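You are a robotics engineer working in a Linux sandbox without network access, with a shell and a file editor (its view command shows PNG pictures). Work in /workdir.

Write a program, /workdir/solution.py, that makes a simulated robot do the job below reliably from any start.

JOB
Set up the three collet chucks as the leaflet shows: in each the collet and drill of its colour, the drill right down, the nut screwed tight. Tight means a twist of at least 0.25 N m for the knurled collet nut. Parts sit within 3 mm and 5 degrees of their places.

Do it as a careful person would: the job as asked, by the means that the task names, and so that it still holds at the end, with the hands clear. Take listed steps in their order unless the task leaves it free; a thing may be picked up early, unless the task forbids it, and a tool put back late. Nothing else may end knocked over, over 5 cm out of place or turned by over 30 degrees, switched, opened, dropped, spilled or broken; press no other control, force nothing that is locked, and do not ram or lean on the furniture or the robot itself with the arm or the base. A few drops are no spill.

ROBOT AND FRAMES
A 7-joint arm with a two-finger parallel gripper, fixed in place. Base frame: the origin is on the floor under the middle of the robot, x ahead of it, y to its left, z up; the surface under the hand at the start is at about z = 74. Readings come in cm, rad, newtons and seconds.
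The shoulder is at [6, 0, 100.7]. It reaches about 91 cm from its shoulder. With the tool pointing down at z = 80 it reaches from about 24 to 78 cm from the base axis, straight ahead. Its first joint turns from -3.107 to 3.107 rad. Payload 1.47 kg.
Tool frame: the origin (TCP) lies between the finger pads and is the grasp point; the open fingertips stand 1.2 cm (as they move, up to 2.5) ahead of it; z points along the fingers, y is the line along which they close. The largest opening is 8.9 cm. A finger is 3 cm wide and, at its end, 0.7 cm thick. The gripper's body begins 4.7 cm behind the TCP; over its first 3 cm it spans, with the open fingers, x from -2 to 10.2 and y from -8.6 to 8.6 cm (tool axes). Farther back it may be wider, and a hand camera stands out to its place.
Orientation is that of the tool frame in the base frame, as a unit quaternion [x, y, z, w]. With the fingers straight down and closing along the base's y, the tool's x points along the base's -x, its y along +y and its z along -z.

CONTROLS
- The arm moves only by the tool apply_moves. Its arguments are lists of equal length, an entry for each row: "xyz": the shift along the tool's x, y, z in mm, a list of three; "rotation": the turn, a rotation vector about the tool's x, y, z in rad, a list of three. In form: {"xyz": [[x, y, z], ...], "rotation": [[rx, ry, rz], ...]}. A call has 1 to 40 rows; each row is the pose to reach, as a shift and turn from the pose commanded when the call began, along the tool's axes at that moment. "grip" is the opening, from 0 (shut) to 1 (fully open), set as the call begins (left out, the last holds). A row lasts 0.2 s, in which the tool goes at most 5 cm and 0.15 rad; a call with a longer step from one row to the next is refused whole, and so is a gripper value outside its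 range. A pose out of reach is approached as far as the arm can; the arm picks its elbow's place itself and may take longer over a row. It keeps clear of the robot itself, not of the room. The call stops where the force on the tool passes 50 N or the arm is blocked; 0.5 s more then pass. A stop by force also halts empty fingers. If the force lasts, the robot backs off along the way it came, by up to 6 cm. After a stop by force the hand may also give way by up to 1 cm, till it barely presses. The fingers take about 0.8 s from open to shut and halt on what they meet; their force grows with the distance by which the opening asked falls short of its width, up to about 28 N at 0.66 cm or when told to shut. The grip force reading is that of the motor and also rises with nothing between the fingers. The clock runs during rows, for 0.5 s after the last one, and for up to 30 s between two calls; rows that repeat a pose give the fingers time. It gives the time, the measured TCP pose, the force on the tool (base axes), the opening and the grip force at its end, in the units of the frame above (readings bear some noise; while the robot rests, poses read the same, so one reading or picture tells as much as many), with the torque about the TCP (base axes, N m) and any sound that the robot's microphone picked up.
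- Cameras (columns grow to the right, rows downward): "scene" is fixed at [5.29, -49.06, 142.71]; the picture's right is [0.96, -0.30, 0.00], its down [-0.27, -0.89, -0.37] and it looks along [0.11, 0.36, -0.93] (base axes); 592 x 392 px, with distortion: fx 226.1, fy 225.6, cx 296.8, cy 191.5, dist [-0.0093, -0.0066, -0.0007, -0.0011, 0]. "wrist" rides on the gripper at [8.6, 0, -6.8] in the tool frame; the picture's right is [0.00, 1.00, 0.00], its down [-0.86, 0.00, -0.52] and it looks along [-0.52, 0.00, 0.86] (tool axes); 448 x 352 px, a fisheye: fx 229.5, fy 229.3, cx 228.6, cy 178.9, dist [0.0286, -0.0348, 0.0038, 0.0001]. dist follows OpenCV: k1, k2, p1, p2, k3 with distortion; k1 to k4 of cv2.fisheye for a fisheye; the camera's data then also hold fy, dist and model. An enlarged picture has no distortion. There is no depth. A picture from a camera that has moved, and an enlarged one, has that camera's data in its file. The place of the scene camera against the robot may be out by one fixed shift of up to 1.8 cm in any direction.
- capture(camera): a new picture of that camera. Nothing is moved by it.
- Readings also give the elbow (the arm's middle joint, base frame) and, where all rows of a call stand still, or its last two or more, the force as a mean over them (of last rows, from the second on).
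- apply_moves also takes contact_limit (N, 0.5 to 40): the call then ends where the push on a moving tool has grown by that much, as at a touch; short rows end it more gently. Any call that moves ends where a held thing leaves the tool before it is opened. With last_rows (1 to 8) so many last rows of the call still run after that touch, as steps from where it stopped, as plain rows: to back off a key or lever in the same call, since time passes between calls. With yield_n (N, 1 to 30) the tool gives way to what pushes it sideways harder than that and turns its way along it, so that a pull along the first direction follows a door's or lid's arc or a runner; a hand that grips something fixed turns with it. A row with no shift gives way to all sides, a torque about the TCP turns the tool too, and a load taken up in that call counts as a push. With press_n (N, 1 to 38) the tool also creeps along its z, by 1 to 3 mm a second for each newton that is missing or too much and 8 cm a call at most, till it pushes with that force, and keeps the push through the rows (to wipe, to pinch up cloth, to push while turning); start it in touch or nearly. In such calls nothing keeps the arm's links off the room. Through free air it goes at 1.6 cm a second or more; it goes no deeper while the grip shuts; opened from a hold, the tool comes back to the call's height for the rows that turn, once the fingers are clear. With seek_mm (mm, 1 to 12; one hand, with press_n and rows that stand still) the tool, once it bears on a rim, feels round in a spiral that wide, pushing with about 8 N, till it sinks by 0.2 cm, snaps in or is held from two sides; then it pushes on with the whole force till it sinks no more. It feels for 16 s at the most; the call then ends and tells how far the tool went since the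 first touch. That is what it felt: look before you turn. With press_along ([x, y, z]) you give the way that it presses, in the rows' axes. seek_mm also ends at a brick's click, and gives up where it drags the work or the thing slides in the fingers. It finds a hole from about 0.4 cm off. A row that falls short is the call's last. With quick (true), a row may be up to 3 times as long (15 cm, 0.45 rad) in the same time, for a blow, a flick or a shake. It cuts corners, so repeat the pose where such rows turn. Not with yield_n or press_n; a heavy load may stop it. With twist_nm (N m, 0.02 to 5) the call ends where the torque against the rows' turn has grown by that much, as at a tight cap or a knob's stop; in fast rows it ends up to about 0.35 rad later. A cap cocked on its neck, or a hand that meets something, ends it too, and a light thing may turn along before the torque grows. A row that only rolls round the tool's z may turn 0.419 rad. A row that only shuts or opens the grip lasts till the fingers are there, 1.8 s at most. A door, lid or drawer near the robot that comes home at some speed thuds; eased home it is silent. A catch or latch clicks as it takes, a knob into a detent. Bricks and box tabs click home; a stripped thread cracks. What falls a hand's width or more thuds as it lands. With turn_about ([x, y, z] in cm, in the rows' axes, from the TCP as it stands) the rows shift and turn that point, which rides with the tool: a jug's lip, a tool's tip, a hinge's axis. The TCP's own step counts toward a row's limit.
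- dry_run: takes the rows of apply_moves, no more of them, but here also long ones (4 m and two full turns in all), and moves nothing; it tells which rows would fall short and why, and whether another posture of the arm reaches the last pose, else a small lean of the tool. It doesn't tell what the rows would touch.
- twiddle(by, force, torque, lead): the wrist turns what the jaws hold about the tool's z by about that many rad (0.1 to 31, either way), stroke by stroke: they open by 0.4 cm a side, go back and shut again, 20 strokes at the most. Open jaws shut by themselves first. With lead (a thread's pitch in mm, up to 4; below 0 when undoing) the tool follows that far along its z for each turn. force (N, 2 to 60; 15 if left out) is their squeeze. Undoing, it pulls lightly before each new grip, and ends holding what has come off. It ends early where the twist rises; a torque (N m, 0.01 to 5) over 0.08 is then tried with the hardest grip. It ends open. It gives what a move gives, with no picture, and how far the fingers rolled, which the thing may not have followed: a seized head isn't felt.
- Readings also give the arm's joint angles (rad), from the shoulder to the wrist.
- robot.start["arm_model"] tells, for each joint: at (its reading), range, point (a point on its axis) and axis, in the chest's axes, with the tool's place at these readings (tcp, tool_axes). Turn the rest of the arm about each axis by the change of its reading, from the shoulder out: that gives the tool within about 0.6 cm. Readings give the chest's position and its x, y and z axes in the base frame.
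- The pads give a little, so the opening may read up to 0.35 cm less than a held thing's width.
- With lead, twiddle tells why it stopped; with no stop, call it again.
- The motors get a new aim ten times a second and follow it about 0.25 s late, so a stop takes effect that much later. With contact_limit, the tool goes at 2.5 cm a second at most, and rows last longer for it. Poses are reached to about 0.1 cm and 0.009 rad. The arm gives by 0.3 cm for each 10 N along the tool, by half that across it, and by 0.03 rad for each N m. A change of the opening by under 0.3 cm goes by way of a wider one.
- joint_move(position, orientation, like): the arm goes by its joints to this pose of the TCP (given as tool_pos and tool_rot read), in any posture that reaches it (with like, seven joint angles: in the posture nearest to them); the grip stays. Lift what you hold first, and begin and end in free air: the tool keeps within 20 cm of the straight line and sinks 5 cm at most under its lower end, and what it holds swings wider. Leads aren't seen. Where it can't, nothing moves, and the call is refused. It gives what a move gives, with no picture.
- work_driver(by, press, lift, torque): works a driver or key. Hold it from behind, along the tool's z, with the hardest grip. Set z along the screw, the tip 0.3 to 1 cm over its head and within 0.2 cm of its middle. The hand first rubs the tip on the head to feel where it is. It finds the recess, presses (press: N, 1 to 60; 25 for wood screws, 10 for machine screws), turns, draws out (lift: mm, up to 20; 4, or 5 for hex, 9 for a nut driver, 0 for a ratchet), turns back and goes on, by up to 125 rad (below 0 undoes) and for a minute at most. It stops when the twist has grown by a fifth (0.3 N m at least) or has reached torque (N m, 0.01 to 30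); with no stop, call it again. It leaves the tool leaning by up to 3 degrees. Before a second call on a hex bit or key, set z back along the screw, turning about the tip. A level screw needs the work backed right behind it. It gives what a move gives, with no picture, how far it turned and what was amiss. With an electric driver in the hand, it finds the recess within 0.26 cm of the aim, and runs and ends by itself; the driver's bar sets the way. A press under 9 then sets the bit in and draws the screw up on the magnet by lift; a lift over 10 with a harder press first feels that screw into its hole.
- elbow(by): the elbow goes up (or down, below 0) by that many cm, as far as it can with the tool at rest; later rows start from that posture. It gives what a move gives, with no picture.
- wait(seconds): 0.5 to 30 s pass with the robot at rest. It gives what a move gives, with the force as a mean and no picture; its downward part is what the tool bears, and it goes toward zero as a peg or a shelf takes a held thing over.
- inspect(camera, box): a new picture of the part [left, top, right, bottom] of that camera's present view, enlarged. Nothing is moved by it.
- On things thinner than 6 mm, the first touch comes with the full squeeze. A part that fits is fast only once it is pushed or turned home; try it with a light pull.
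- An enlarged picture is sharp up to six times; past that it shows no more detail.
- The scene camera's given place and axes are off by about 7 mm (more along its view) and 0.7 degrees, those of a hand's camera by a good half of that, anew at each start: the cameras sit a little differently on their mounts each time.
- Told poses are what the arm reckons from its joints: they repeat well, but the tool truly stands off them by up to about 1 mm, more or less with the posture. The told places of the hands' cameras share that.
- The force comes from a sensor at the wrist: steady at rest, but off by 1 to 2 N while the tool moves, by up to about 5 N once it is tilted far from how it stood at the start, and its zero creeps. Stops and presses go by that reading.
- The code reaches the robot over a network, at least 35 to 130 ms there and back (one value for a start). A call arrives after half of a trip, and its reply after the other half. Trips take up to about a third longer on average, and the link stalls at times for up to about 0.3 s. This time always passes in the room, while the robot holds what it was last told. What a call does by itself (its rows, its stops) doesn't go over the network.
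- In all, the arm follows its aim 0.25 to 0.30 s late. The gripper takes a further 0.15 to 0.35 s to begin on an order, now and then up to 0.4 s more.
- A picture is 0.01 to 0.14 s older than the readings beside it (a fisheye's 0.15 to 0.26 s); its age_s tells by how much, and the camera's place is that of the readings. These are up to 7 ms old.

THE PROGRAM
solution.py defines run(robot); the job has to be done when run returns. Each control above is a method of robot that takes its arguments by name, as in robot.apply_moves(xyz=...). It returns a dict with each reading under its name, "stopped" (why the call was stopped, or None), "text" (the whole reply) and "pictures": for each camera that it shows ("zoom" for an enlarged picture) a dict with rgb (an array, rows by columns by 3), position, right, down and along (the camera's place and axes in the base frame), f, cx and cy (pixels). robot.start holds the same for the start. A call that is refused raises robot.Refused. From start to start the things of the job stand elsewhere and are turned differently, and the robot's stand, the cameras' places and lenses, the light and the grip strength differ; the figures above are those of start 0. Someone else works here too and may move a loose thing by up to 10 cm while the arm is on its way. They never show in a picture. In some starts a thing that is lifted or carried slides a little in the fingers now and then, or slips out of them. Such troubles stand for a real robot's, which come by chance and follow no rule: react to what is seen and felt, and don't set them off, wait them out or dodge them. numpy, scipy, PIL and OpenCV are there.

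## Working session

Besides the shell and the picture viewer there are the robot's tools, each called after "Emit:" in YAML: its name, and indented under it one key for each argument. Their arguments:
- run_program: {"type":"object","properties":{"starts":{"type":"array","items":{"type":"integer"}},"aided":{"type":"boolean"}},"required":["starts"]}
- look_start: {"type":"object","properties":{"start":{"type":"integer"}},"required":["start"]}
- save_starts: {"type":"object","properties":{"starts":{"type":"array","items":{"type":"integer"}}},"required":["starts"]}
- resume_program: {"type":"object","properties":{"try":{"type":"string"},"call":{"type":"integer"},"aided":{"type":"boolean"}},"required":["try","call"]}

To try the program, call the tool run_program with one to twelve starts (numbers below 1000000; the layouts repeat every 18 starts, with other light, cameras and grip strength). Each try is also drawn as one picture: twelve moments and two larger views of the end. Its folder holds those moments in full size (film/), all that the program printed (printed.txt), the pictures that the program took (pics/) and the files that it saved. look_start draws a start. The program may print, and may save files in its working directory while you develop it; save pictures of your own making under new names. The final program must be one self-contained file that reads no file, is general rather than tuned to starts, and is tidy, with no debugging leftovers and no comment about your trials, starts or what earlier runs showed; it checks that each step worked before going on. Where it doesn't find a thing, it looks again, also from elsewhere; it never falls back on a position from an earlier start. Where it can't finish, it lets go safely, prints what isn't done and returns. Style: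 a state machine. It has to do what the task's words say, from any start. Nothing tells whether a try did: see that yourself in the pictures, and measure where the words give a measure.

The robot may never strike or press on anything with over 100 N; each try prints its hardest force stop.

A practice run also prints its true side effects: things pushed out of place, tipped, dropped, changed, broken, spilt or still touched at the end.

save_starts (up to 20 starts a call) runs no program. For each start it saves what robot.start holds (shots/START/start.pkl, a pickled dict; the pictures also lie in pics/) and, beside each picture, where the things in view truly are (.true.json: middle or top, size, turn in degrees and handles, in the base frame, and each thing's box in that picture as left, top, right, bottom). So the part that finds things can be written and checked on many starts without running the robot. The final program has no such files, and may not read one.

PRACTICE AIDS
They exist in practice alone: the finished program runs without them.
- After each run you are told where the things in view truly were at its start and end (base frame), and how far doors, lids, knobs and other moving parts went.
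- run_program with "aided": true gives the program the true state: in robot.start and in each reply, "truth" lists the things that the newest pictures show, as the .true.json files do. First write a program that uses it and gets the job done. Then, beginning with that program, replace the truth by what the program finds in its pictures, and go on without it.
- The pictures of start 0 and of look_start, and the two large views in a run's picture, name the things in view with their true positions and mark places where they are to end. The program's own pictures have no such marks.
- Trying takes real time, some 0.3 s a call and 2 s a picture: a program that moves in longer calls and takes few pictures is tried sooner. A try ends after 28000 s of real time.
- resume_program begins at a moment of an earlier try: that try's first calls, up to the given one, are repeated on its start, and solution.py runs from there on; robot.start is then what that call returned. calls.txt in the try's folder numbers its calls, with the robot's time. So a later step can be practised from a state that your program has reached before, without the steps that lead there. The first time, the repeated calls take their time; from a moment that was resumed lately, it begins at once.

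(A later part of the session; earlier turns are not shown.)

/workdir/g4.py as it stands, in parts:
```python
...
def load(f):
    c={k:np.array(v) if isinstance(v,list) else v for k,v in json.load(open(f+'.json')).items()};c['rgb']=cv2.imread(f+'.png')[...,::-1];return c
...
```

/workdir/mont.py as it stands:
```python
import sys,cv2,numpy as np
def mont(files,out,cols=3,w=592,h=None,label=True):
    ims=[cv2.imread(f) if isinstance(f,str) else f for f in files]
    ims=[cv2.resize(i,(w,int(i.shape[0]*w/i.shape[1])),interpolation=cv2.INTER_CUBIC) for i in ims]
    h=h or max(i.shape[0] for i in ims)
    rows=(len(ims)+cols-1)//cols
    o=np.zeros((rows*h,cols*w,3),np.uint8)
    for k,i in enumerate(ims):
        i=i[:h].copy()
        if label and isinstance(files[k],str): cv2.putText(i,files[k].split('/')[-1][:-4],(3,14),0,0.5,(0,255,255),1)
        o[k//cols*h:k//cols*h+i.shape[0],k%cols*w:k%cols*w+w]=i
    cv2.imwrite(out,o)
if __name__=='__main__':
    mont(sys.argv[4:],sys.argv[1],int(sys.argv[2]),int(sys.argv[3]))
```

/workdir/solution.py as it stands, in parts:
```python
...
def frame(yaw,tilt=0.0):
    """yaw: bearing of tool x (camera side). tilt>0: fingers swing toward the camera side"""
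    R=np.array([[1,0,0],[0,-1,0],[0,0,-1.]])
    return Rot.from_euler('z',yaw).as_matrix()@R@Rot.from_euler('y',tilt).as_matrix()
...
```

View /workdir/pics/m1.png

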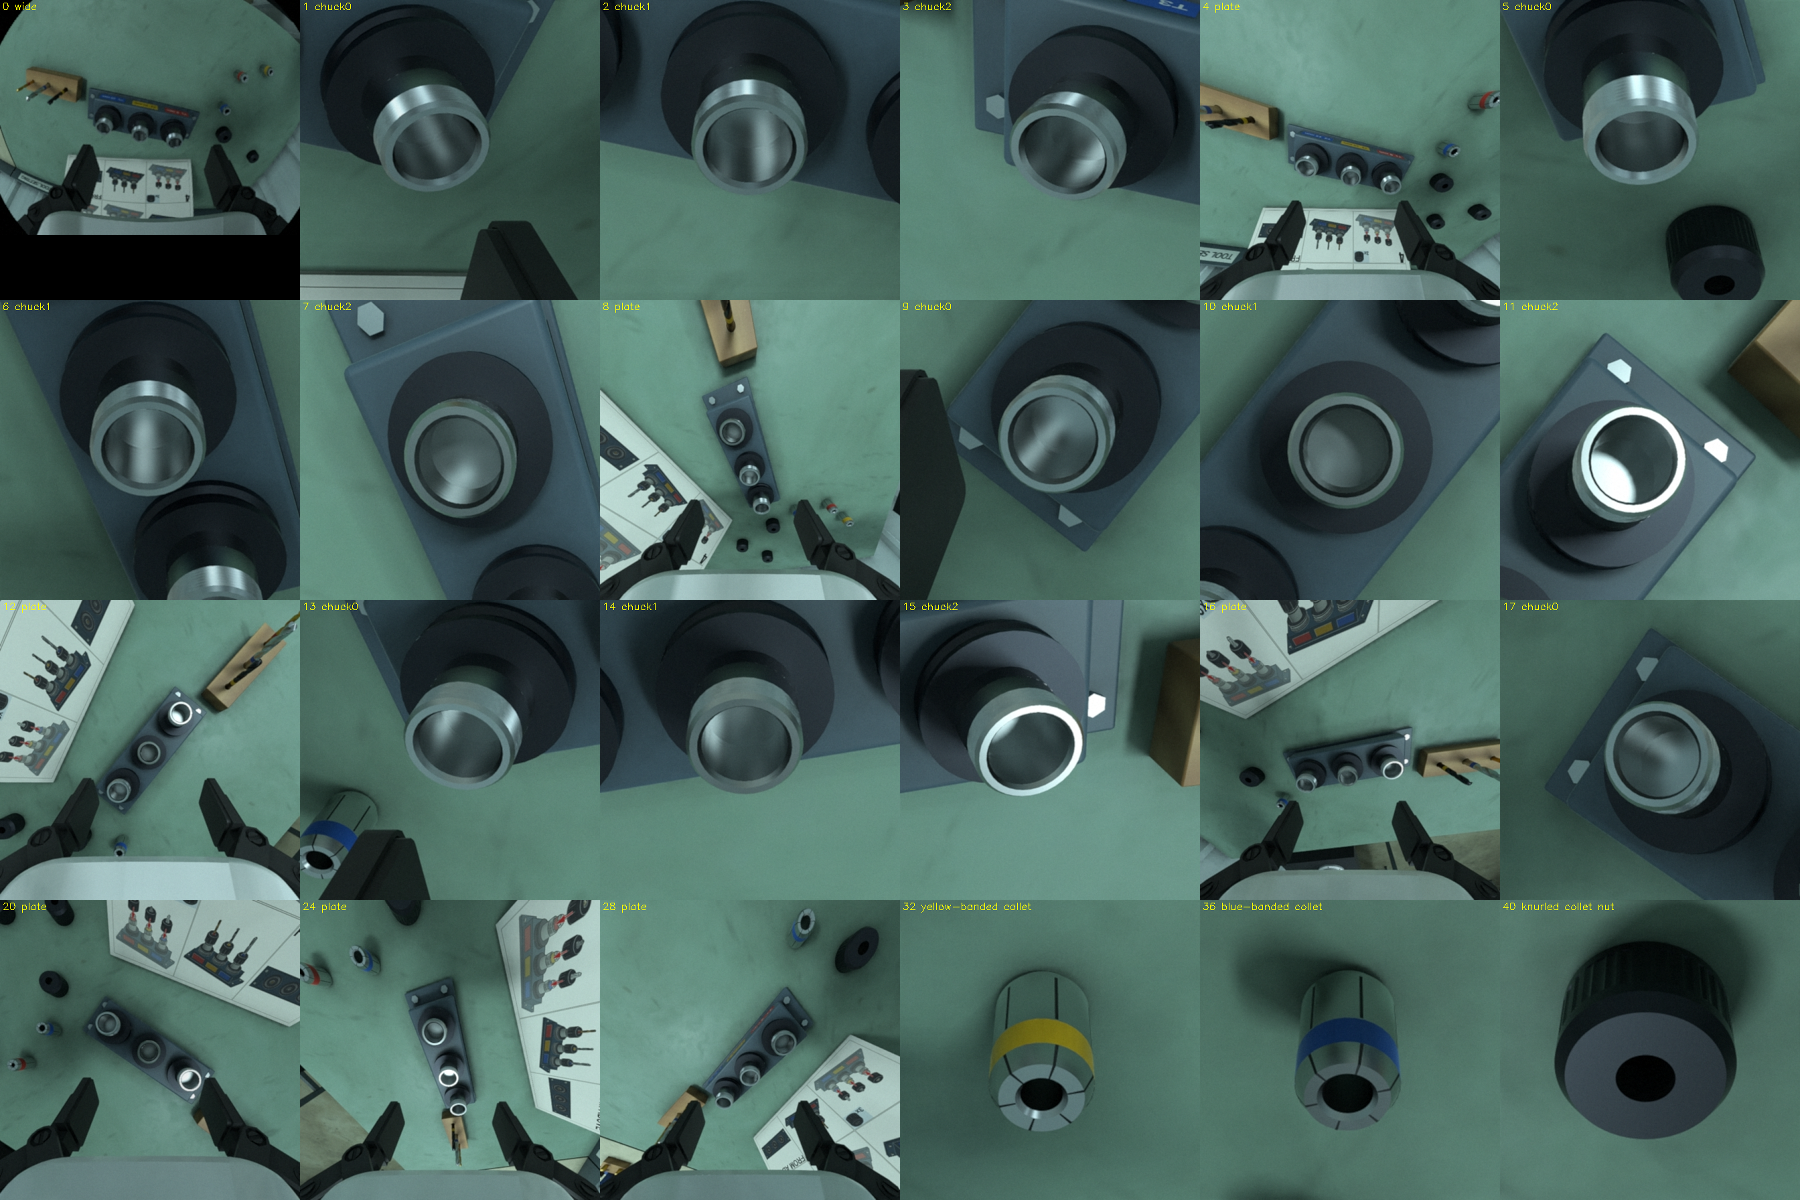

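View /workdir/pics/m2.png

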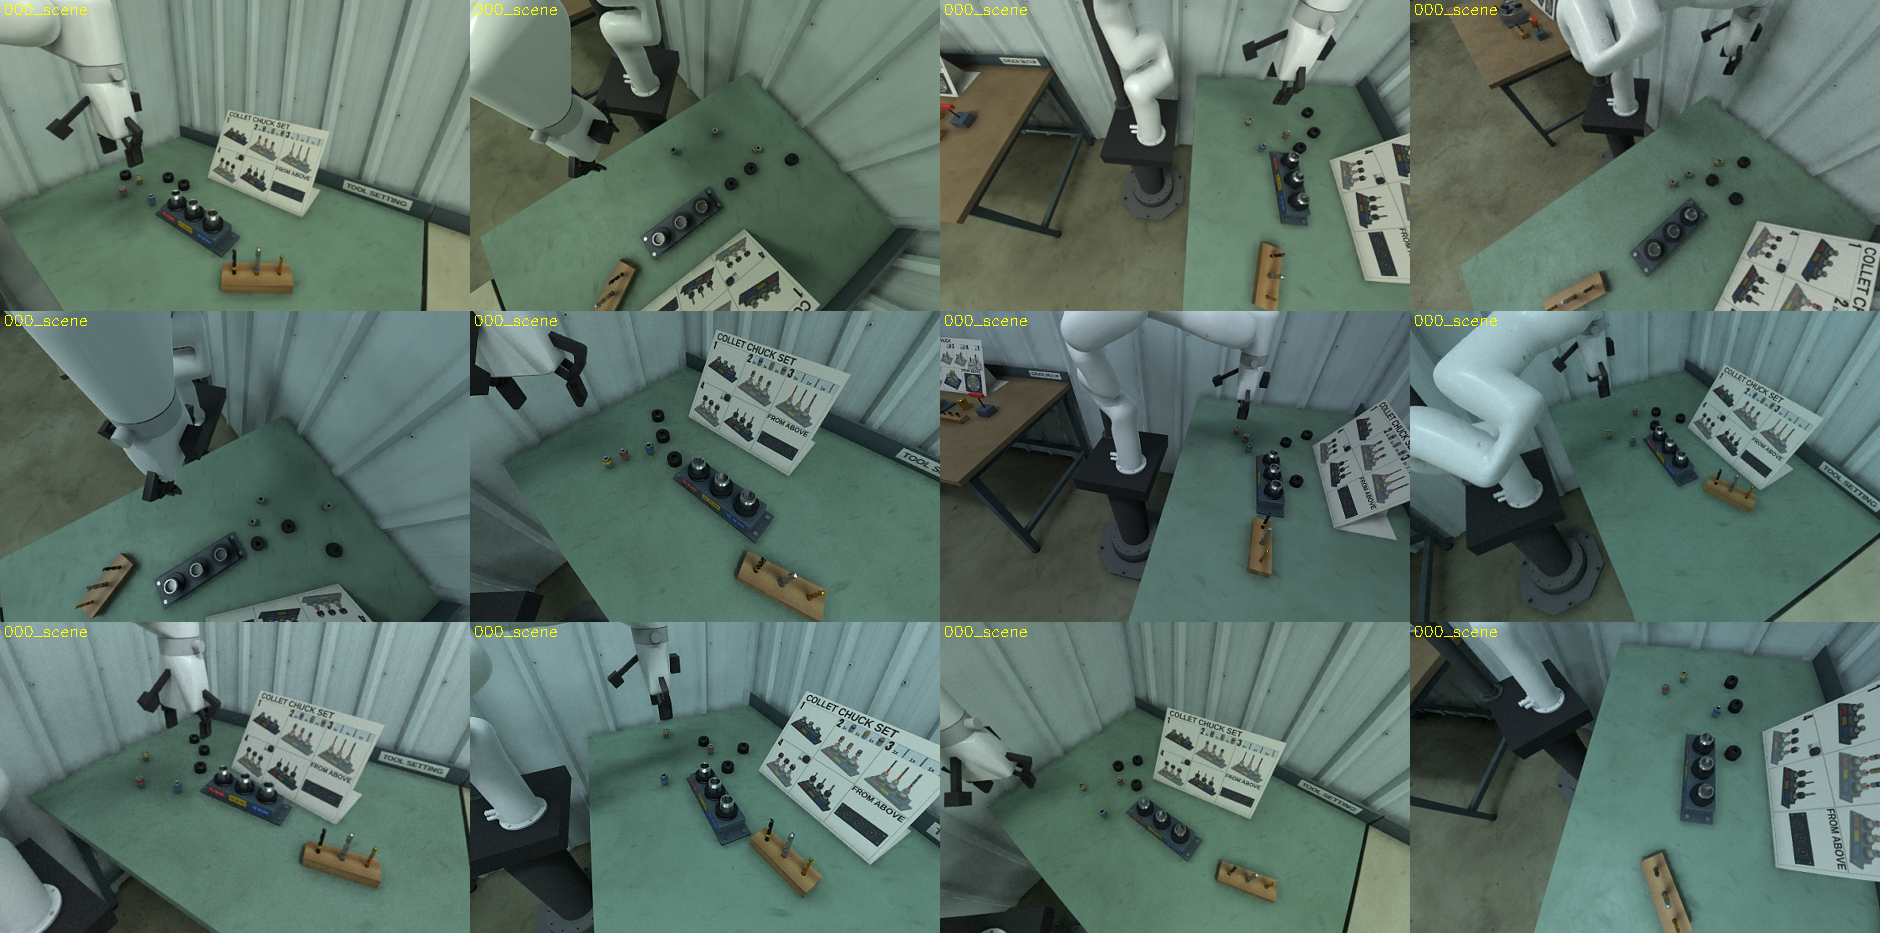

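```bash
cd /workdir && python3 -c "
import pickle,numpy as np
np.set_printoptions(suppress=True,precision=3,linewidth=200)
s=pickle.load(open('shots/0/start.pkl','rb'))
for k,v in s.items():
    if k=='pictures':
        for c,p in v.items(): print(c,{a:(b if a!='rgb' else b.shape) for a,b in p.items()})
    elif k!='text': print(k,v)
for n in range(0,36):
    s=pickle.load(open(f'shots/{n}/start.pkl','rb'));print(n,s['tool_pos'],s['joint angles'],s['chest position'],s['pictures']['scene']['position'],s['pictures']['scene'].get('model'),round(s['pictures']['scene']['f']))
" | cut -c1-1800; head -c 2500 runs/012_start34/calls.txt | cut -c1-200
```

```text
stopped None
t 0.0
tool_pos [41.43, -3.66, 110.0]
tool_rot [-0.001, 1.0, 0.0, 0.001]
contact_force [0.0, 0.0, 0.0]
torque [0.0, 0.0, 0.0]
width 8.88
grasp_force 0.1
joint angles [-1.576, -0.916, 0.86, 1.998, 0.665, 1.791, 2.351]
elbow [10.1, 21.09, 121.21]
chest position [-0.01, 0.02, 100.72]
chest axes [[1.0, 0.0, 0.0], [0.0, 1.0, 0.0], [0.0, 0.0, 1.0]]
scene {'position': array([  5.29, -49.06, 142.71]), 'right': array([ 0.955, -0.295,  0.   ]), 'down': array([-0.274, -0.886, -0.374]), 'along': array([ 0.111,  0.357, -0.927]), 'f': 226.1, 'cx': 296.8, 'cy': 191.5, 'fy': 225.6, 'dist': array([-0.009, -0.007, -0.001, -0.001,  0.   ]), 'model': 'radial', 'age_s': 0.04, 'rgb': (392, 592, 3)}
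wrist {'position': array([ 32.74,  -3.63, 116.91]), 'right': array([-0.,  1.,  0.]), 'down': array([0.856, 0.   , 0.517]), 'along': array([ 0.517,  0.   , -0.856]), 'f': 229.5, 'cx': 228.6, 'cy': 178.9, 'fy': 229.3, 'dist': array([ 0.029, -0.035,  0.004,  0.   ]), 'model': 'fisheye', 'age_s': 0.237, 'rgb': (352, 448, 3)}
arm_model {'at': [-1.57551, -0.91647, 0.86115, 1.9977, 0.66514, 1.79018, 2.35131], 'range': [[-3.05433, 3.05433], [-2.02458, 2.05949], [-3.05433, 3.05433], [-0.05236, 3.15905], [-3.05433, 3.05433], [-1.65806, 3.10669], [-3.05433, 3.05433]], 'point': [[6.0, 0.0, 0.0], [6.0, 0.0, 0.0], [6.11, 23.25, 17.83], [10.08, 21.15, 20.55], [36.07, 1.74, 33.99], [36.07, 1.74, 33.99], [41.44, -3.66, 24.3]], 'axis': [[0.0, 0.0, 1.0], [1.0, -0.0047, 0.0], [0.0037, 0.7935, 0.6086], [0.6538, 0.4586, -0.6019], [0.6873, -0.6927, 0.2187], [0.7098, 0.7044, 0.0004], [0.0011, -0.0005, -1.0]], 'slides': [False, False, False, False, False, False, False], 'tcp': [41.45, -3.67, 9.32], 'tool_axes': [[-1.0, -0.001, -0.0011], [-0.001, 1.0, -0.0005], [0.0011, -0.0005, -1.0]]}
0 [41.43, -3.66, 110.0] [-1.576, -0.916, 0.86, 1.998, 0.665, 1.791, 2.351] [-0.01, 0.02, 100.72] [  5.29 -49.06 142.71] radial 226
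1 [44.0, -17.64, 106.86] [-0.815, -0.218, 0.339, 1.967, 0.073, 1.382, 2.644] [-0.01, 0.01, 100.69] [ 23.88 -63.6  127.96] radial 298
2 [14.53, -38.62, 102.12] [-1.353, -0.278, -0.002, 2.171, 0.0, 1.248, 1.789] [0.01, 0.01, 100.7] [ 39.87 -49.2  142.64] radial 236
3 [42.46, -9.76, 112.59] [-0.635, -0.339, 0.297, 1.909, 0.098, 1.557, 2.784] [-0.01, 0.0, 100.68] [ 21.88 -48.67 142.88] radial 249
4 [43.97, -4.14, 104.24] [1.323, -0.852, -0.99, 2.105, -0.681, 1.59, -2.621] [-0.0, -0.01, 100.7] [ 21.87 -63.75 142.83] radial 233
5 [26.1, -37.58, 112.26] [-1.073, -0.161, -0.005, 1.768, 0.0, 1.534, 2.063] [-0.0, 0.01, 100.7] [ 39.73 -48.9  142.77] radial 241
6 [36.79, -28.06, 107.49] [-0.613, -0.213, -0.112, 1.957, -0.024, 1.398, 2.424] [0.01, 0.01, 100.71] [  6.66 -50.08 127.11] radial 272
7 [45.74, 7.08, 102.18] [0.925, -0.325, -0.656, 2.14, -0.206, 1.269, -2.784] [-0.02, 0.0, 100.7] [ 39.6  -63.22 143.26] radial 298
8 [39.16, -1.38, 108.91] [1.414, -1.014, -0.806, 2.089, -0.686, 1.822, -2.431] [-0.01, 0.0, 100.72] [ 22.81 -63.49 143.16] radial 300
9 [44.92, -13.44, 104.17] [-0.763, -0.25, 0.384, 2.066, 0.091, 1.307, 2.728] [-0.02, 0.0, 100.71] [  6.83 -48.89 127.63] radial 323
10 [51.16, -6.74, 102.74] [1.593, -0.848, -1.248, 1.888, -0.792, 1.59, -2.669] [-0.01, -0.01, 100.71] [ 40.75 -63.11 127.47] radial 290
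11 [37.53, -15.94, 107.01] [-0.586, -0.428, 0.094, 2.157, 0.038, 1.41, 2.634] [0.01, -0.0, 100.71] [  6.59 -50.21 143.06] radial 256
12 [38.47, -7.22, 109.51] [-0.59, -0.51, 0.274, 2.129, 0.131, 1.51, 2.779] [0.0, -0.02, 100.7] [  5.59 -64.21 126.71] radial 226
13 [42.3, -23.91, 110.51] [-0.63, -0.141, 0.045, 1.799, 0.005, 1.484, 2.552] [-0.01, 0.0, 100.72] [ 23.39 -48.47 127.52] radial 290
14 [41.11, 34.08, 102.99] [0.742, 0.035, 0.03, 1.819, 0.0, 1.288, -2.37] [0.01, 0.01, 100.7] [ 22.56 -48.36 143.17] radial 266
15 [40.91, -21.69, 106.5] [-0.714, -0.236, 0.14, 2.004, 0.033, 1.37, 2.559] [-0.0, -0.02, 100.7] [ 23.9  -63.59 128.  ] radial 321
16 [35.22, 12.35, 109.47] [1.124, -0.642, -0.496, 2.159, -0.286, 1.566, -2.423] [-0.0, 0.0, 100.71] [ 23.38 -48.53 127.47] radial 294
17 [38.93, -2.49, 111.49] [-1.655, -1.066, 0.777, 1.995, 0.721, 1.95, 2.246] [-0.0, -0.01, 100.72] [  7.1  -63.58 144.5 ] radial 302
18 [2.54, -40.42, 108.02] [-1.653, -0.248, -0.003, 1.976, -0.002, 1.414, 1.487] [0.01, 0.01, 100.7] [ 39.06 -64.08 142.87] radial 271
19 [44.1, 14.11, 103.55] [1.527, -0.49, -0.96, 2.082, -0.405, 1.374, -2.429] [0.01, 0.0, 100.68] [ 22.21 -48.46 143.02] radial 297
20 [12.13, -41.51, 107.25] [-1.401, -0.202, -0.021, 1.953, -0.003, 1.389, 1.721] [0.0, -0.0, 100.69] [ 39.65 -63.55 142.98] radial 230
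21 [43.45, -18.29, 108.82] [-0.66, -0.211, 0.182, 1.915, 0.038, 1.435, 2.653] [-0.01, 0.02, 100.7] [  7.22 -64.29 127.94] radial 281
22 [39.67, -23.86, 105.08] [-0.688, -0.227, 0.063, 2.039, 0.014, 1.328, 2.512] [0.02, 0.0, 100.73] [ 22.48 -49.82 142.57] radial 232
23 [23.26, -28.48, 112.53] [-1.018, -0.466, -0.005, 2.03, -0.003, 1.578, 2.119] [0.01, -0.01, 100.7] [  6.33 -64.77 142.89] radial 251
24 [18.8, -36.53, 107.34] [-1.243, -0.311, 0.007, 2.053, 0.003, 1.4, 1.904] [0.01, -0.01, 100.71] [ 39.2  -64.35 142.73] radial 309
25 [41.33, 20.82, 105.42] [0.941, -0.253, -0.358, 2.035, -0.091, 1.344, -2.529] [0.0, -0.01, 100.69] [ 23.11 -48.83 143.06] radial 253
26 [41.89, -13.52, 103.56] [-0.677, -0.337, 0.274, 2.169, 0.093, 1.299, 2.698] [0.01, 0.0, 100.69] [  6.58 -48.66 127.54] radial 272
27 [46.69, 21.08, 104.88] [0.475, -0.072, 0.002, 1.887, 0.002, 1.326, -2.663] [-0.01, -0.01, 100.69] [  5.92 -63.26 143.4 ] radial 246
28 [36.95, 11.14, 112.78] [1.279, -0.642, -0.606, 2.014, -0.349, 1.67, -2.405] [-0.0, 0.01, 100.69] [ 41.36 -63.51 143.47] radial 285
29 [32.63, -41.22, 107.16] [-0.977, 0.04, -0.019, 1.695, 0.0, 1.408, 2.143] [0.0, 0.01, 100.67] [ 22.23 -64.01 126.72] radial 226
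30 [9.27, -47.9, 110.61] [-1.449, 0.014, -0.054, 1.627, 0.0, 1.501, 1.637] [0.02, 0.01, 100.71] [ 22.45 -50.87 142.71] radial 226
31 [36.98, 12.89, 109.31] [1.225, -0.613, -0.583, 2.119, -0.321, 1.555, -2.405] [-0.01, 0.0, 100.71] [ 40.85 -48.65 143.05] radial 295
32 [41.73, 20.08, 106.61] [1.136, -0.283, -0.539, 2.004, -0.147, 1.382, -2.499] [-0.0, 0.0, 100.71] [ 21.95 -48.2  143.23] radial 278
33 [22.64, 30.49, 111.64] [1.068, -0.426, 0.002, 2.025, 0.0, 1.543, -2.072] [0.01, -0.01, 100.7] [ 39.07 -62.96 127.77] radial 293
34 [39.06, -2.92, 112.09] [1.194, -0.824, -0.752, 2.005, -0.536, 1.772, -2.632] [0.0, -0.0, 100.7] [ 22.95 -63.26 143.42] radial 250
35 [44.44, -20.36, 105.16] [-0.808, -0.157, 0.295, 1.962, 0.047, 1.332, 2.616] [-0.01, 0.02, 100.71] [  6.27 -48.12 127.83] radial 302
1 6.5 s joint_move
2 6.6 s capture
3 7.9 s apply_moves
4 8.0 s inspect
5 8.1 s inspect
6 8.2 s inspect
7 8.4 s inspect
8 10.7 s apply_moves
9 10.8 s inspect
10 10.9 s inspect
11 11.0 s inspect
12 11.1 s inspect
13 13.6 s apply_moves
14 13.7 s inspect
15 13.8 s inspect
16 13.9 s inspect
17 14.0 s inspect
18 16.1 s apply_moves
19 16.2 s inspect
20 16.3 s inspect
21 16.4 s inspect
22 16.5 s inspect
23 18.6 s apply_moves
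24 18.7 s inspect
25 18.8 s inspect
26 18.9 s inspect
27 19.0 s inspect
28 21.1 s apply_moves
29 21.2 s inspect
30 21.4 s inspect
31 21.5 s inspect
32 21.6 s inspect
33 23.8 s apply_moves
34 23.9 s inspect
35 24.1 s inspect
36 24.2 s inspect
37 24.3 s inspect
38 25.5 s apply_moves
39 27.9 s apply_moves
40 28.0 s inspect
41 31.1 s apply_moves
42 31.2 s inspect
43 34.2 s apply_moves
44 34.3 s inspect
45 35.2 s apply_moves
46 36.4 s apply_moves
47 36.5 s inspect
48 39.6 s apply_moves
49 39.7 s inspect
50 42.7 s apply_moves
51 42.8 s inspect
52 43.7 s apply_moves
53 46.1 s apply_moves
54 46.2 s inspect
55 50.1 s apply_moves
56 50.2 s inspect
57 53.3 s apply_moves
58 53.4 s inspect
59 54.2 s apply_moves
60 55.5 s apply_moves
61 55.6 s inspect
62 58.6 s apply_moves
63 58.8 s inspect
64 61.8 s apply_moves
65 61.9 s inspect
66 62.9 s apply_moves
67 65.4 s apply_moves
68 67.6 s apply_moves
69 67.7 s inspect
70 70.7 s apply_moves
71 70.8 s inspect
72 74.1 s apply_moves
73 74.2 s inspect
74 75.8 s apply_moves
75 77.9 s apply_moves
76 78.0 s inspect
77 81.0 s apply_moves
78 81.2 s inspect
79 84.4 s apply_moves
80 84.5 s inspect
81 86.1 s apply_moves
82 87.2 s apply_moves
83 87.3 s inspect
84 90.3 s apply_moves
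85 90.4 s inspect
86 93.6 s apply_moves
87 93.7 s inspect
88 94.7 s apply_moves
89 99.7 s apply_moves
90 101.6 s apply_moves
91 101.7 s inspect
92 101.8 s capture
93 103.2 s apply_moves
94 103.3 s inspect
95 103.4 s capture
96 104.8 s apply_moves
97 105.0 s inspect
98 105.1 s capture
99 106.5 s apply_moves
100 106.6 s inspect
101 106.7 s inspect
```

```bash
mkdir -p /workdir/src && cd /workdir && cat > src/00_head.py <<'EOF'
"""Sets up three collet chucks: collets in, drills in and right down, nuts on and tight.

Lengths are in mm, angles in rad, forces in N. A pose is a 4 x 4 matrix in the base frame.
Every part is a solid of revolution; its pose has the origin at its foot and z along its axis.
"""
import cv2
import numpy as np
from scipy import ndimage
from scipy.optimize import least_squares
from scipy.spatial.transform import Rotation

X, Y, Z = np.eye(3)
COLOURS = ("red", "yellow", "blue")


class GiveUp(Exception):
    """The job can't be taken any further."""


# ---------------------------------------------------------------- geometry

def norm(v):
    return np.sqrt(np.einsum("...i,...i", v, v))


def unit(v):
    return v / np.maximum(norm(v), 1e-9)[..., None]


def wrap(angle):
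    return (angle + np.pi) % (2 * np.pi) - np.pi


def bearing(v):
    return np.arctan2(v[..., 1], v[..., 0])


def heading(angle):
    return np.stack([np.cos(angle), np.sin(angle), np.zeros_like(angle, float)], -1)


def times(amount, v):
    return np.asarray(amount, float)[..., None] * v


def grid(*values):
    """All combinations of the values, as one flat array for each argument."""
    return [g.ravel().astype(float) for g in np.meshgrid(*values, indexing="ij")]


def turn(rotvec):
    rotvec = np.asarray(rotvec, float)
    return Rotation.from_rotvec(rotvec.reshape(-1, 3)).as_matrix().reshape(rotvec.shape + (3,))


def turn_vector(axes):
    return Rotation.from_matrix(axes.reshape(-1, 3, 3)).as_rotvec().reshape(axes.shape[:-1])


def pose(axes, origin):
    origin = np.asarray(origin, float)
    out = np.zeros(np.broadcast_shapes(axes.shape[:-2], origin.shape[:-1]) + (4, 4))
    out[..., :3, :3], out[..., :3, 3], out[..., 3, 3] = axes, origin, 1
    return out


def origin(frame):
    return frame[..., :3, 3]


def axis(frame, i=2):
    return frame[..., :3, i]


def shifted(frame, shift):
    return pose(frame[..., :3, :3], origin(frame) + shift)


def swung(frame, angle, centre):
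    """The frame turned about the vertical through centre."""
    spin = turn(times(angle, Z))
    return pose(spin, centre - spin @ centre) @ frame


def carry(frame, points):
    """Points (n, 3) given in the frame or frames, in the base frame."""
    return points @ np.swapaxes(frame[..., :3, :3], -1, -2) + frame[..., None, :3, 3]


def local(frame, points):
    """Points of the base frame, in one frame."""
    return (points - origin(frame)) @ frame[:3, :3]


def lean(direction):
    """The shortest rotation vector that takes straight up to the direction."""
    across = np.cross(Z, direction) + 1e-8 * X
    return times(np.arctan2(norm(across), direction[..., 2]), unit(across))


def standing(foot, direction=Z):
    return pose(turn(lean(direction)), foot)


def hand_axes(yaw, tilt=0.0):
    """Fingers down and the camera toward yaw; tilt swings the fingers that way and the camera up."""
    return turn(times(yaw, Z)) @ np.diag([1.0, -1.0, -1.0]) @ turn(times(tilt, Y))


def to_coords(hand):
    """Hand poses as x, y, z, lean about x and y, and yaw: the space in which paths are straight."""
    swing = lean(-axis(hand))
    yaw = bearing(np.einsum("...ji,...j->...i", turn(swing), axis(hand, 0)))
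    return np.concatenate([origin(hand), swing[..., :2], yaw[..., None]], -1)


def from_coords(c):
    swing = times(c[..., 3], X) + times(c[..., 4], Y)
    return pose(turn(swing) @ hand_axes(c[..., 5]), c[..., :3])


EOF
cat > src/10_chain.py <<'EOF'
# ---------------------------------------------------------------- the arm

class Chain:
    """Kinematics of the arm, for many postures at once."""

    def __init__(self, start):
        model = start["arm_model"]
        chest = pose(np.array(start["chest axes"]).T, np.array(start["chest position"]) * 10)
        self.at = np.array(model["at"])
        self.low, self.high = np.array(model["range"]).T
        self.points = carry(chest, np.array(model["point"]) * 10)
        self.axes = unit(np.array(model["axis"]) @ chest[:3, :3].T)
        self.tool = chest @ pose(np.array(model["tool_axes"]).T, np.array(model["tcp"]) * 10)
        self.skews = [np.cross(np.eye(3), a) for a in self.axes]
        self.shoulder = self.points[1]

    def forward(self, joints):
        """Tool poses, and a point and the direction of every joint's axis."""
        count = len(joints)
        axes, shift = np.tile(np.eye(3), (count, 1, 1)), np.zeros((count, 3))
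        points, directions = np.empty((2, count, 7, 3))
        angle = (joints - self.at)[:, :, None, None]
        for i, skew in enumerate(self.skews):
            points[:, i], directions[:, i] = axes @ self.points[i] + shift, axes @ self.axes[i]
            axes = axes @ (np.eye(3) + np.sin(angle[:, i]) * skew + (1 - np.cos(angle[:, i])) * (skew @ skew))
            shift = points[:, i] - axes @ self.points[i]
        return pose(axes, shift) @ self.tool, points, directions

    def reach(self, joints, goals, steps=3, weights=1.0):
        """Least joint motion toward the goals: the joints, the miss in mm and the joints' places."""
        for step in range(steps + 1):
            tool, points, directions = self.forward(joints)
            twist = turn_vector(goals[:, :3, :3] @ np.swapaxes(tool[:, :3, :3], 1, 2))
            miss = np.hstack([origin(goals) - origin(tool), 300 * twist])
            if step == steps:
                return joints, norm(miss), points
            rates = np.concatenate([np.cross(directions, origin(tool)[:, None] - points), 300 * directions], 2)
            used = times(weights, rates)
            pull = np.linalg.solve(np.swapaxes(rates, 1, 2) @ used + 25 * np.eye(6), miss[..., None])
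            change = (used @ pull)[..., 0]
            change /= np.maximum(1, np.abs(change).max(1, keepdims=True) / 0.4)
            joints = np.clip(joints + change, self.low + 0.08, self.high - 0.08)

    def upright(self, hand):
        """The posture for a downward hand with the elbow straight above the arm's line."""
        toward = bearing(origin(hand) - self.shoulder)
        seed = [toward, 0, 0, 1.6, 0, 1.5, wrap(toward - to_coords(hand)[5])]
        return self.reach(np.array([seed]), hand[None], 25, [1, 1, 0, 1, 1, 1, 1])[0][0]


EOF
cat > build.py <<'EOF'
import glob,sys,re
def build(final=False,extra=None,out='solution.py'):
    t=''.join(open(f).read() for f in sorted(glob.glob('/workdir/src/*.py')))
    if final: t=''.join(l for l in t.splitlines(True) if not l.rstrip().endswith('#D'))
    for e in extra or []: t+='\n\n'+open(e).read()
    open('/workdir/'+out,'w').write(t)
if __name__=='__main__':
    if sys.argv[1]=='final': build(True)
    elif sys.argv[1]=='lib': build(False,None,'lib.py')
    else: build(False,sys.argv[1:]); build(False,None,'lib.py')
EOF
python3 build.py lib; cat > t1.py <<'EOF'
from lib import *
import pickle,time
np.set_printoptions(suppress=True,precision=2,linewidth=200)
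s=pickle.load(open('shots/34/start.pkl','rb'));C=Chain(s)
for n in range(36):
    s2=pickle.load(open(f'shots/{n}/start.pkl','rb'));c=Chain(s2)
    T=c.forward(np.array([s2['joint angles']]))[0][0]
    assert np.abs(T[:3,:3]-Rotation.from_quat(s2['tool_rot']).as_matrix()).max()<0.01
for run in('012_start34','013_start34'):
  L=pickle.load(open(f'runs/{run}/log.pkl','rb'));prev=None
  for l in L:
    T=pose(l['R'],l['p'])
    if prev is not None and norm(l['q']-prev[1])>0.05:
        a,b=prev[0],T;q=prev[1][None];rv=turn_vector(a[:3,:3].T@b[:3,:3])
        t=time.time()
        for u in np.linspace(0,1,16)[1:]:
            q,e,_=C.reach(q,pose(a[:3,:3]@turn(rv*u),origin(a)*(1-u)+origin(b)*u)[None])
        F=C.forward(l['q'][None])[0][0]
        print(l['q'],q[0]-l['q'],e,origin(F)-l['p'],norm(turn_vector(F[:3,:3].T@l['R'])).round(3),round(time.time()-t,3))
    prev=T,l['q']
print(C.upright(pose(hand_axes(2.),[450,-100,1050])))
EOF
python3 t1.py | head -40
```

```text
[-0.17  0.35 -0.22  1.66  0.08  1.15  2.49] [-0. -0.  0.  0.  0.  0.  0.] [0.] [-0.03 -1.02  0.43] 0.003 0.023
[-0.29  0.4  -0.1   1.58  0.04  1.17  1.51] [-0.01 -0.    0.01  0.   -0.01 -0.    0.  ] [0.] [-0.16 -0.12 -0.18] 0.002 0.023
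[-0.16  0.08 -0.07  2.16 -0.57  0.57  1.1 ] [-0.01 -0.    0.01  0.   -0.    0.   -0.  ] [0.] [0.69 0.42 0.51] 0.002 0.021
[-0.37  0.47  0.05  1.48 -0.02  1.2  -0.12] [-0.  0.  0. -0. -0.  0.  0.] [0.] [-0.22  0.04  0.18] 0.001 0.018
[-0.73  0.2   0.22  1.97  0.56  0.82 -1.48] [-0.01  0.    0.01 -0.   -0.    0.    0.  ] [0.] [ 0.14 -0.54  0.09] 0.002 0.017
[-0.49  0.4   0.23  1.58 -0.1   1.17 -1.53] [-0.    0.    0.01 -0.   -0.    0.   -0.  ] [0.] [-0.25 -0.59 -0.08] 0.005 0.019
[-0.67  0.36  0.41  1.67 -0.16  1.14 -2.51] [ 0.04 -0.01 -0.04  0.    0.02 -0.   -0.01] [0.] [-0.47 -0.6  -0.58] 0.004 0.017
[-0.43 -0.19  0.61  2.51  0.14  0.79 -1.57] [-0.02 -0.    0.02 -0.    0.01  0.   -0.01] [0.] [-0.18 -0.04 -0.31] 0.001 0.025
[-0.57  0.    0.61  2.34  0.    0.8   0.  ] [-0.05 -0.    0.05 -0.    0.    0.   -0.  ] [0.] [-0.12  0.67 -0.56] 0.002 0.024
[-0.78 -0.2   0.69  2.51  0.18  0.79  1.32] [ 0.08  0.01 -0.08  0.   -0.03 -0.    0.02] [0.] [0.06 0.02 0.32] 0.002 0.025
[-0.63 -0.37  0.74  2.62  0.33  0.82  1.2 ] [ 0.02  0.01 -0.02 -0.   -0.01 -0.    0.01] [0.] [-0.43 -0.42 -0.2 ] 0.001 0.026
[-0.38 -0.13  0.63  2.46  0.11  0.79 -0.08] [-0.03 -0.    0.04  0.    0.01 -0.   -0.01] [0.] [ 0.37 -0.72  0.32] 0.001 0.025
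[-0.08 -0.31  0.49  2.62  0.2   0.8  -1.6 ] [ 0.01  0.   -0.01  0.   -0.01  0.    0.  ] [0.] [0.54 0.4  0.53] 0.003 0.025
[-0.24  0.14  0.37  2.18 -0.07  0.83 -1.44] [-0.03  0.    0.03 -0.   -0.01  0.    0.  ] [0.] [-0.14 -0.27 -0.43] 0.001 0.019
[-0.13  0.28  0.15  1.98 -0.05  0.89  0.04] [-0.01  0.    0.01 -0.   -0.    0.    0.  ] [0.] [-0.32  0.49 -0.4 ] 0.001 0.019
[-0.04  0.13 -0.05  2.18  0.01  0.83  1.48] [-0.01 -0.    0.01  0.   -0.   -0.    0.  ] [0.] [-0.27  0.03 -0.46] 0.002 0.02
[-0.04  0.4   0.05  1.82 -0.02  0.93  1.53] [ 0.05 -0.   -0.05 -0.    0.02 -0.   -0.02] [0.] [-0.05 -0.52  0.11] 0.002 0.02
[-0.14  0.57  0.3   1.58 -0.19  1.01  0.12] [-0.01  0.    0.02  0.   -0.01  0.    0.01] [0.] [ 0.27 -1.53  0.57] 0.001 0.016
[-0.38  0.48  0.64  1.82 -0.35  0.95 -1.28] [ 0.01 -0.   -0.01  0.    0.01 -0.   -0.01] [0.] [-0.   -0.71 -0.09] 0.002 0.021
[-0.85  0.78  0.24  1.11 -0.17  1.28 -1.44] [-0.02  0.    0.04  0.   -0.03 -0.    0.01] [0.] [-0.39 -0.65  0.22] 0.003 0.027
[-0.78  1.19 -0.01  0.36  0.01  1.59 -0.11] [ 0.   -0.05  0.    0.09 -0.   -0.04 -0.  ] [0.1] [-0.02  0.18  0.19] 0.003 0.027
[-0.67  0.78 -0.31  1.11  0.23  1.28  1.42] [-0.21  0.92  0.26 -1.09 -0.13  0.99  0.13] [359.75] [-0.89 -0.48 -0.71] 0.002 0.028
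[-0.48  0.49 -0.3   1.55  0.15  1.12  1.43] [-0.   -0.    0.01  0.   -0.01 -0.    0.  ] [0.] [-0.34 -0.53 -0.49] 0.001 0.027
[-0.65  0.67  0.02  1.25 -0.01  1.22  0.02] [ 0.02  0.   -0.02 -0.    0.02  0.   -0.01] [0.] [-0.2  -0.28  0.09] 0.003 0.025
[-0.79  0.5   0.29  1.55 -0.15  1.12 -1.42] [-0.01  0.    0.02 -0.   -0.01  0.    0.01] [0.] [-0.52  0.3  -0.68] 0.003 0.017
[-0.81  0.61  0.25  1.35 -0.15  1.2  -1.43] [-0.    0.    0.01  0.   -0.   -0.    0.  ] [0.] [-0.66 -0.23 -0.13] 0.003 0.021
[-0.69  0.84 -0.05  0.95  0.04  1.36 -0.02] [-0.01 -0.    0.01  0.   -0.01  0.    0.  ] [0.] [ 0.   -0.18 -0.01] 0.002 0.022
[-0.57  0.62 -0.32  1.35  0.2   1.21  1.42] [ 0.02  0.01 -0.03  0.    0.02  0.   -0.01] [0.] [-0.34 -0.3   0.47] 0.001 0.023
[ 0.41  1.88 -2.43  2.    1.53  2.48  3.06] [-0.47 -2.    2.04  0.14 -1.58 -1.35 -0.09] [337.91] [-0.09 -0.01  0.08] 0.004 0.019
[ 0.19 -0.2   0.16  2.58  0.04  0.77 -1.29] [ 0.04  0.   -0.04  0.   -0.01 -0.    0.01] [0.] [ 0.54 -0.02  0.82] 0.001 0.024
[-0.01 -0.08  0.18  2.45  0.03  0.77  0.15] [-0.01  0.    0.01 -0.    0.    0.   -0.  ] [0.] [-0.47 -0.89 -0.52] 0.003 0.019
[-0.18 -0.28  0.25  2.64  0.1   0.77  1.58] [-0.01 -0.    0.01  0.    0.    0.   -0.  ] [0.] [ 0.14 -0.32  0.12] 0.001 0.02
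[-0.4   0.76 -0.41  1.91  0.9   1.66 -2.92] [ 0.11  0.04 -0.13 -0.01  0.06  0.06  5.89] [105.76] [-0.22 -0.5   0.03] 0.002 0.044
[ 0.31 -0.44  0.22  2.78  0.13  0.81 -1.18] [-0.09 -0.01  0.1  -0.    0.06  0.01 -0.05] [0.] [ 0.47 -0.29  0.59] 0.003 0.023
[-0.06 -0.35  0.37  2.69  0.19  0.79  0.15] [-0.01 -0.    0.01 -0.    0.01  0.   -0.01] [0.] [0.16 0.02 0.36] 0.002 0.03
[-0.34 -0.68  0.56  2.88  0.44  0.92  1.44] [ 0.02  0.   -0.02  0.   -0.01 -0.01  0.01] [0.] [0.46 0.2  0.27] 0.002 0.03
[-1.45  1.07  1.12  2.6   0.21  0.47 -2.15] [ 1.12 -0.65 -0.95 -0.11  1.06  0.64  5.12] [134.53] [-0.23  0.04  0.05] 0.0 0.029
[-2.    0.13  2.54  2.45 -0.1   0.8  -0.98] [ 0.2   0.02 -0.2  -0.   -0.05  0.    0.04] [0.] [-0.1   0.04  0.2 ] 0.001 0.018
[-2.08  0.04  2.46  2.36 -0.03  0.81  0.4 ] [-0.07 -0.    0.07  0.    0.    0.   -0.  ] [0.] [0.37 0.37 0.15] 0.001 0.02
[-2.31  0.28  2.61  2.59 -0.2   0.81  2.05] [-0.   -0.    0.01 -0.    0.   -0.   -0.  ] [0.] [-0.18 -0.47  0.34] 0.003 0.029
```

```bash
cd /workdir && python3 - <<'EOF'
import re
t=open('src/10_chain.py').read()
t=t.replace("""        self.shoulder = self.points[1]
""","""        self.shoulder = self.points[1]
        bent = self.at + times(np.linspace(self.low[3], self.high[3], 100) - self.at[3], np.eye(7)[3])
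        straight = bent[norm(self.forward(bent)[1][:, 5] - self.shoulder).argmax(), 3]
        self.low[3] = straight + 0.15
""")
open('src/10_chain.py','w').write(t)
EOF
cat > t2.py <<'EOF'
import pickle,cv2,numpy as np
from mont import mont
ims=[]
for n in (0,1,5,7,12,17,20,23,27,31):
    s=pickle.load(open(f'shots/{n}/start.pkl','rb'))
    for cam in('scene','wrist'):
        im=s['pictures'][cam]['rgb'];L=np.log(cv2.GaussianBlur(im.astype(np.float32),(0,0),1)+8)
        g=L[...,1]-(L[...,0]+L[...,2])/2
        ims.append(cv2.applyColorMap(np.clip(g/0.4*255,0,255).astype(np.uint8),cv2.COLORMAP_JET))
mont(ims,'pics/m.png',4,400)
EOF
python3 t2.py
```

```text
(no output)
```

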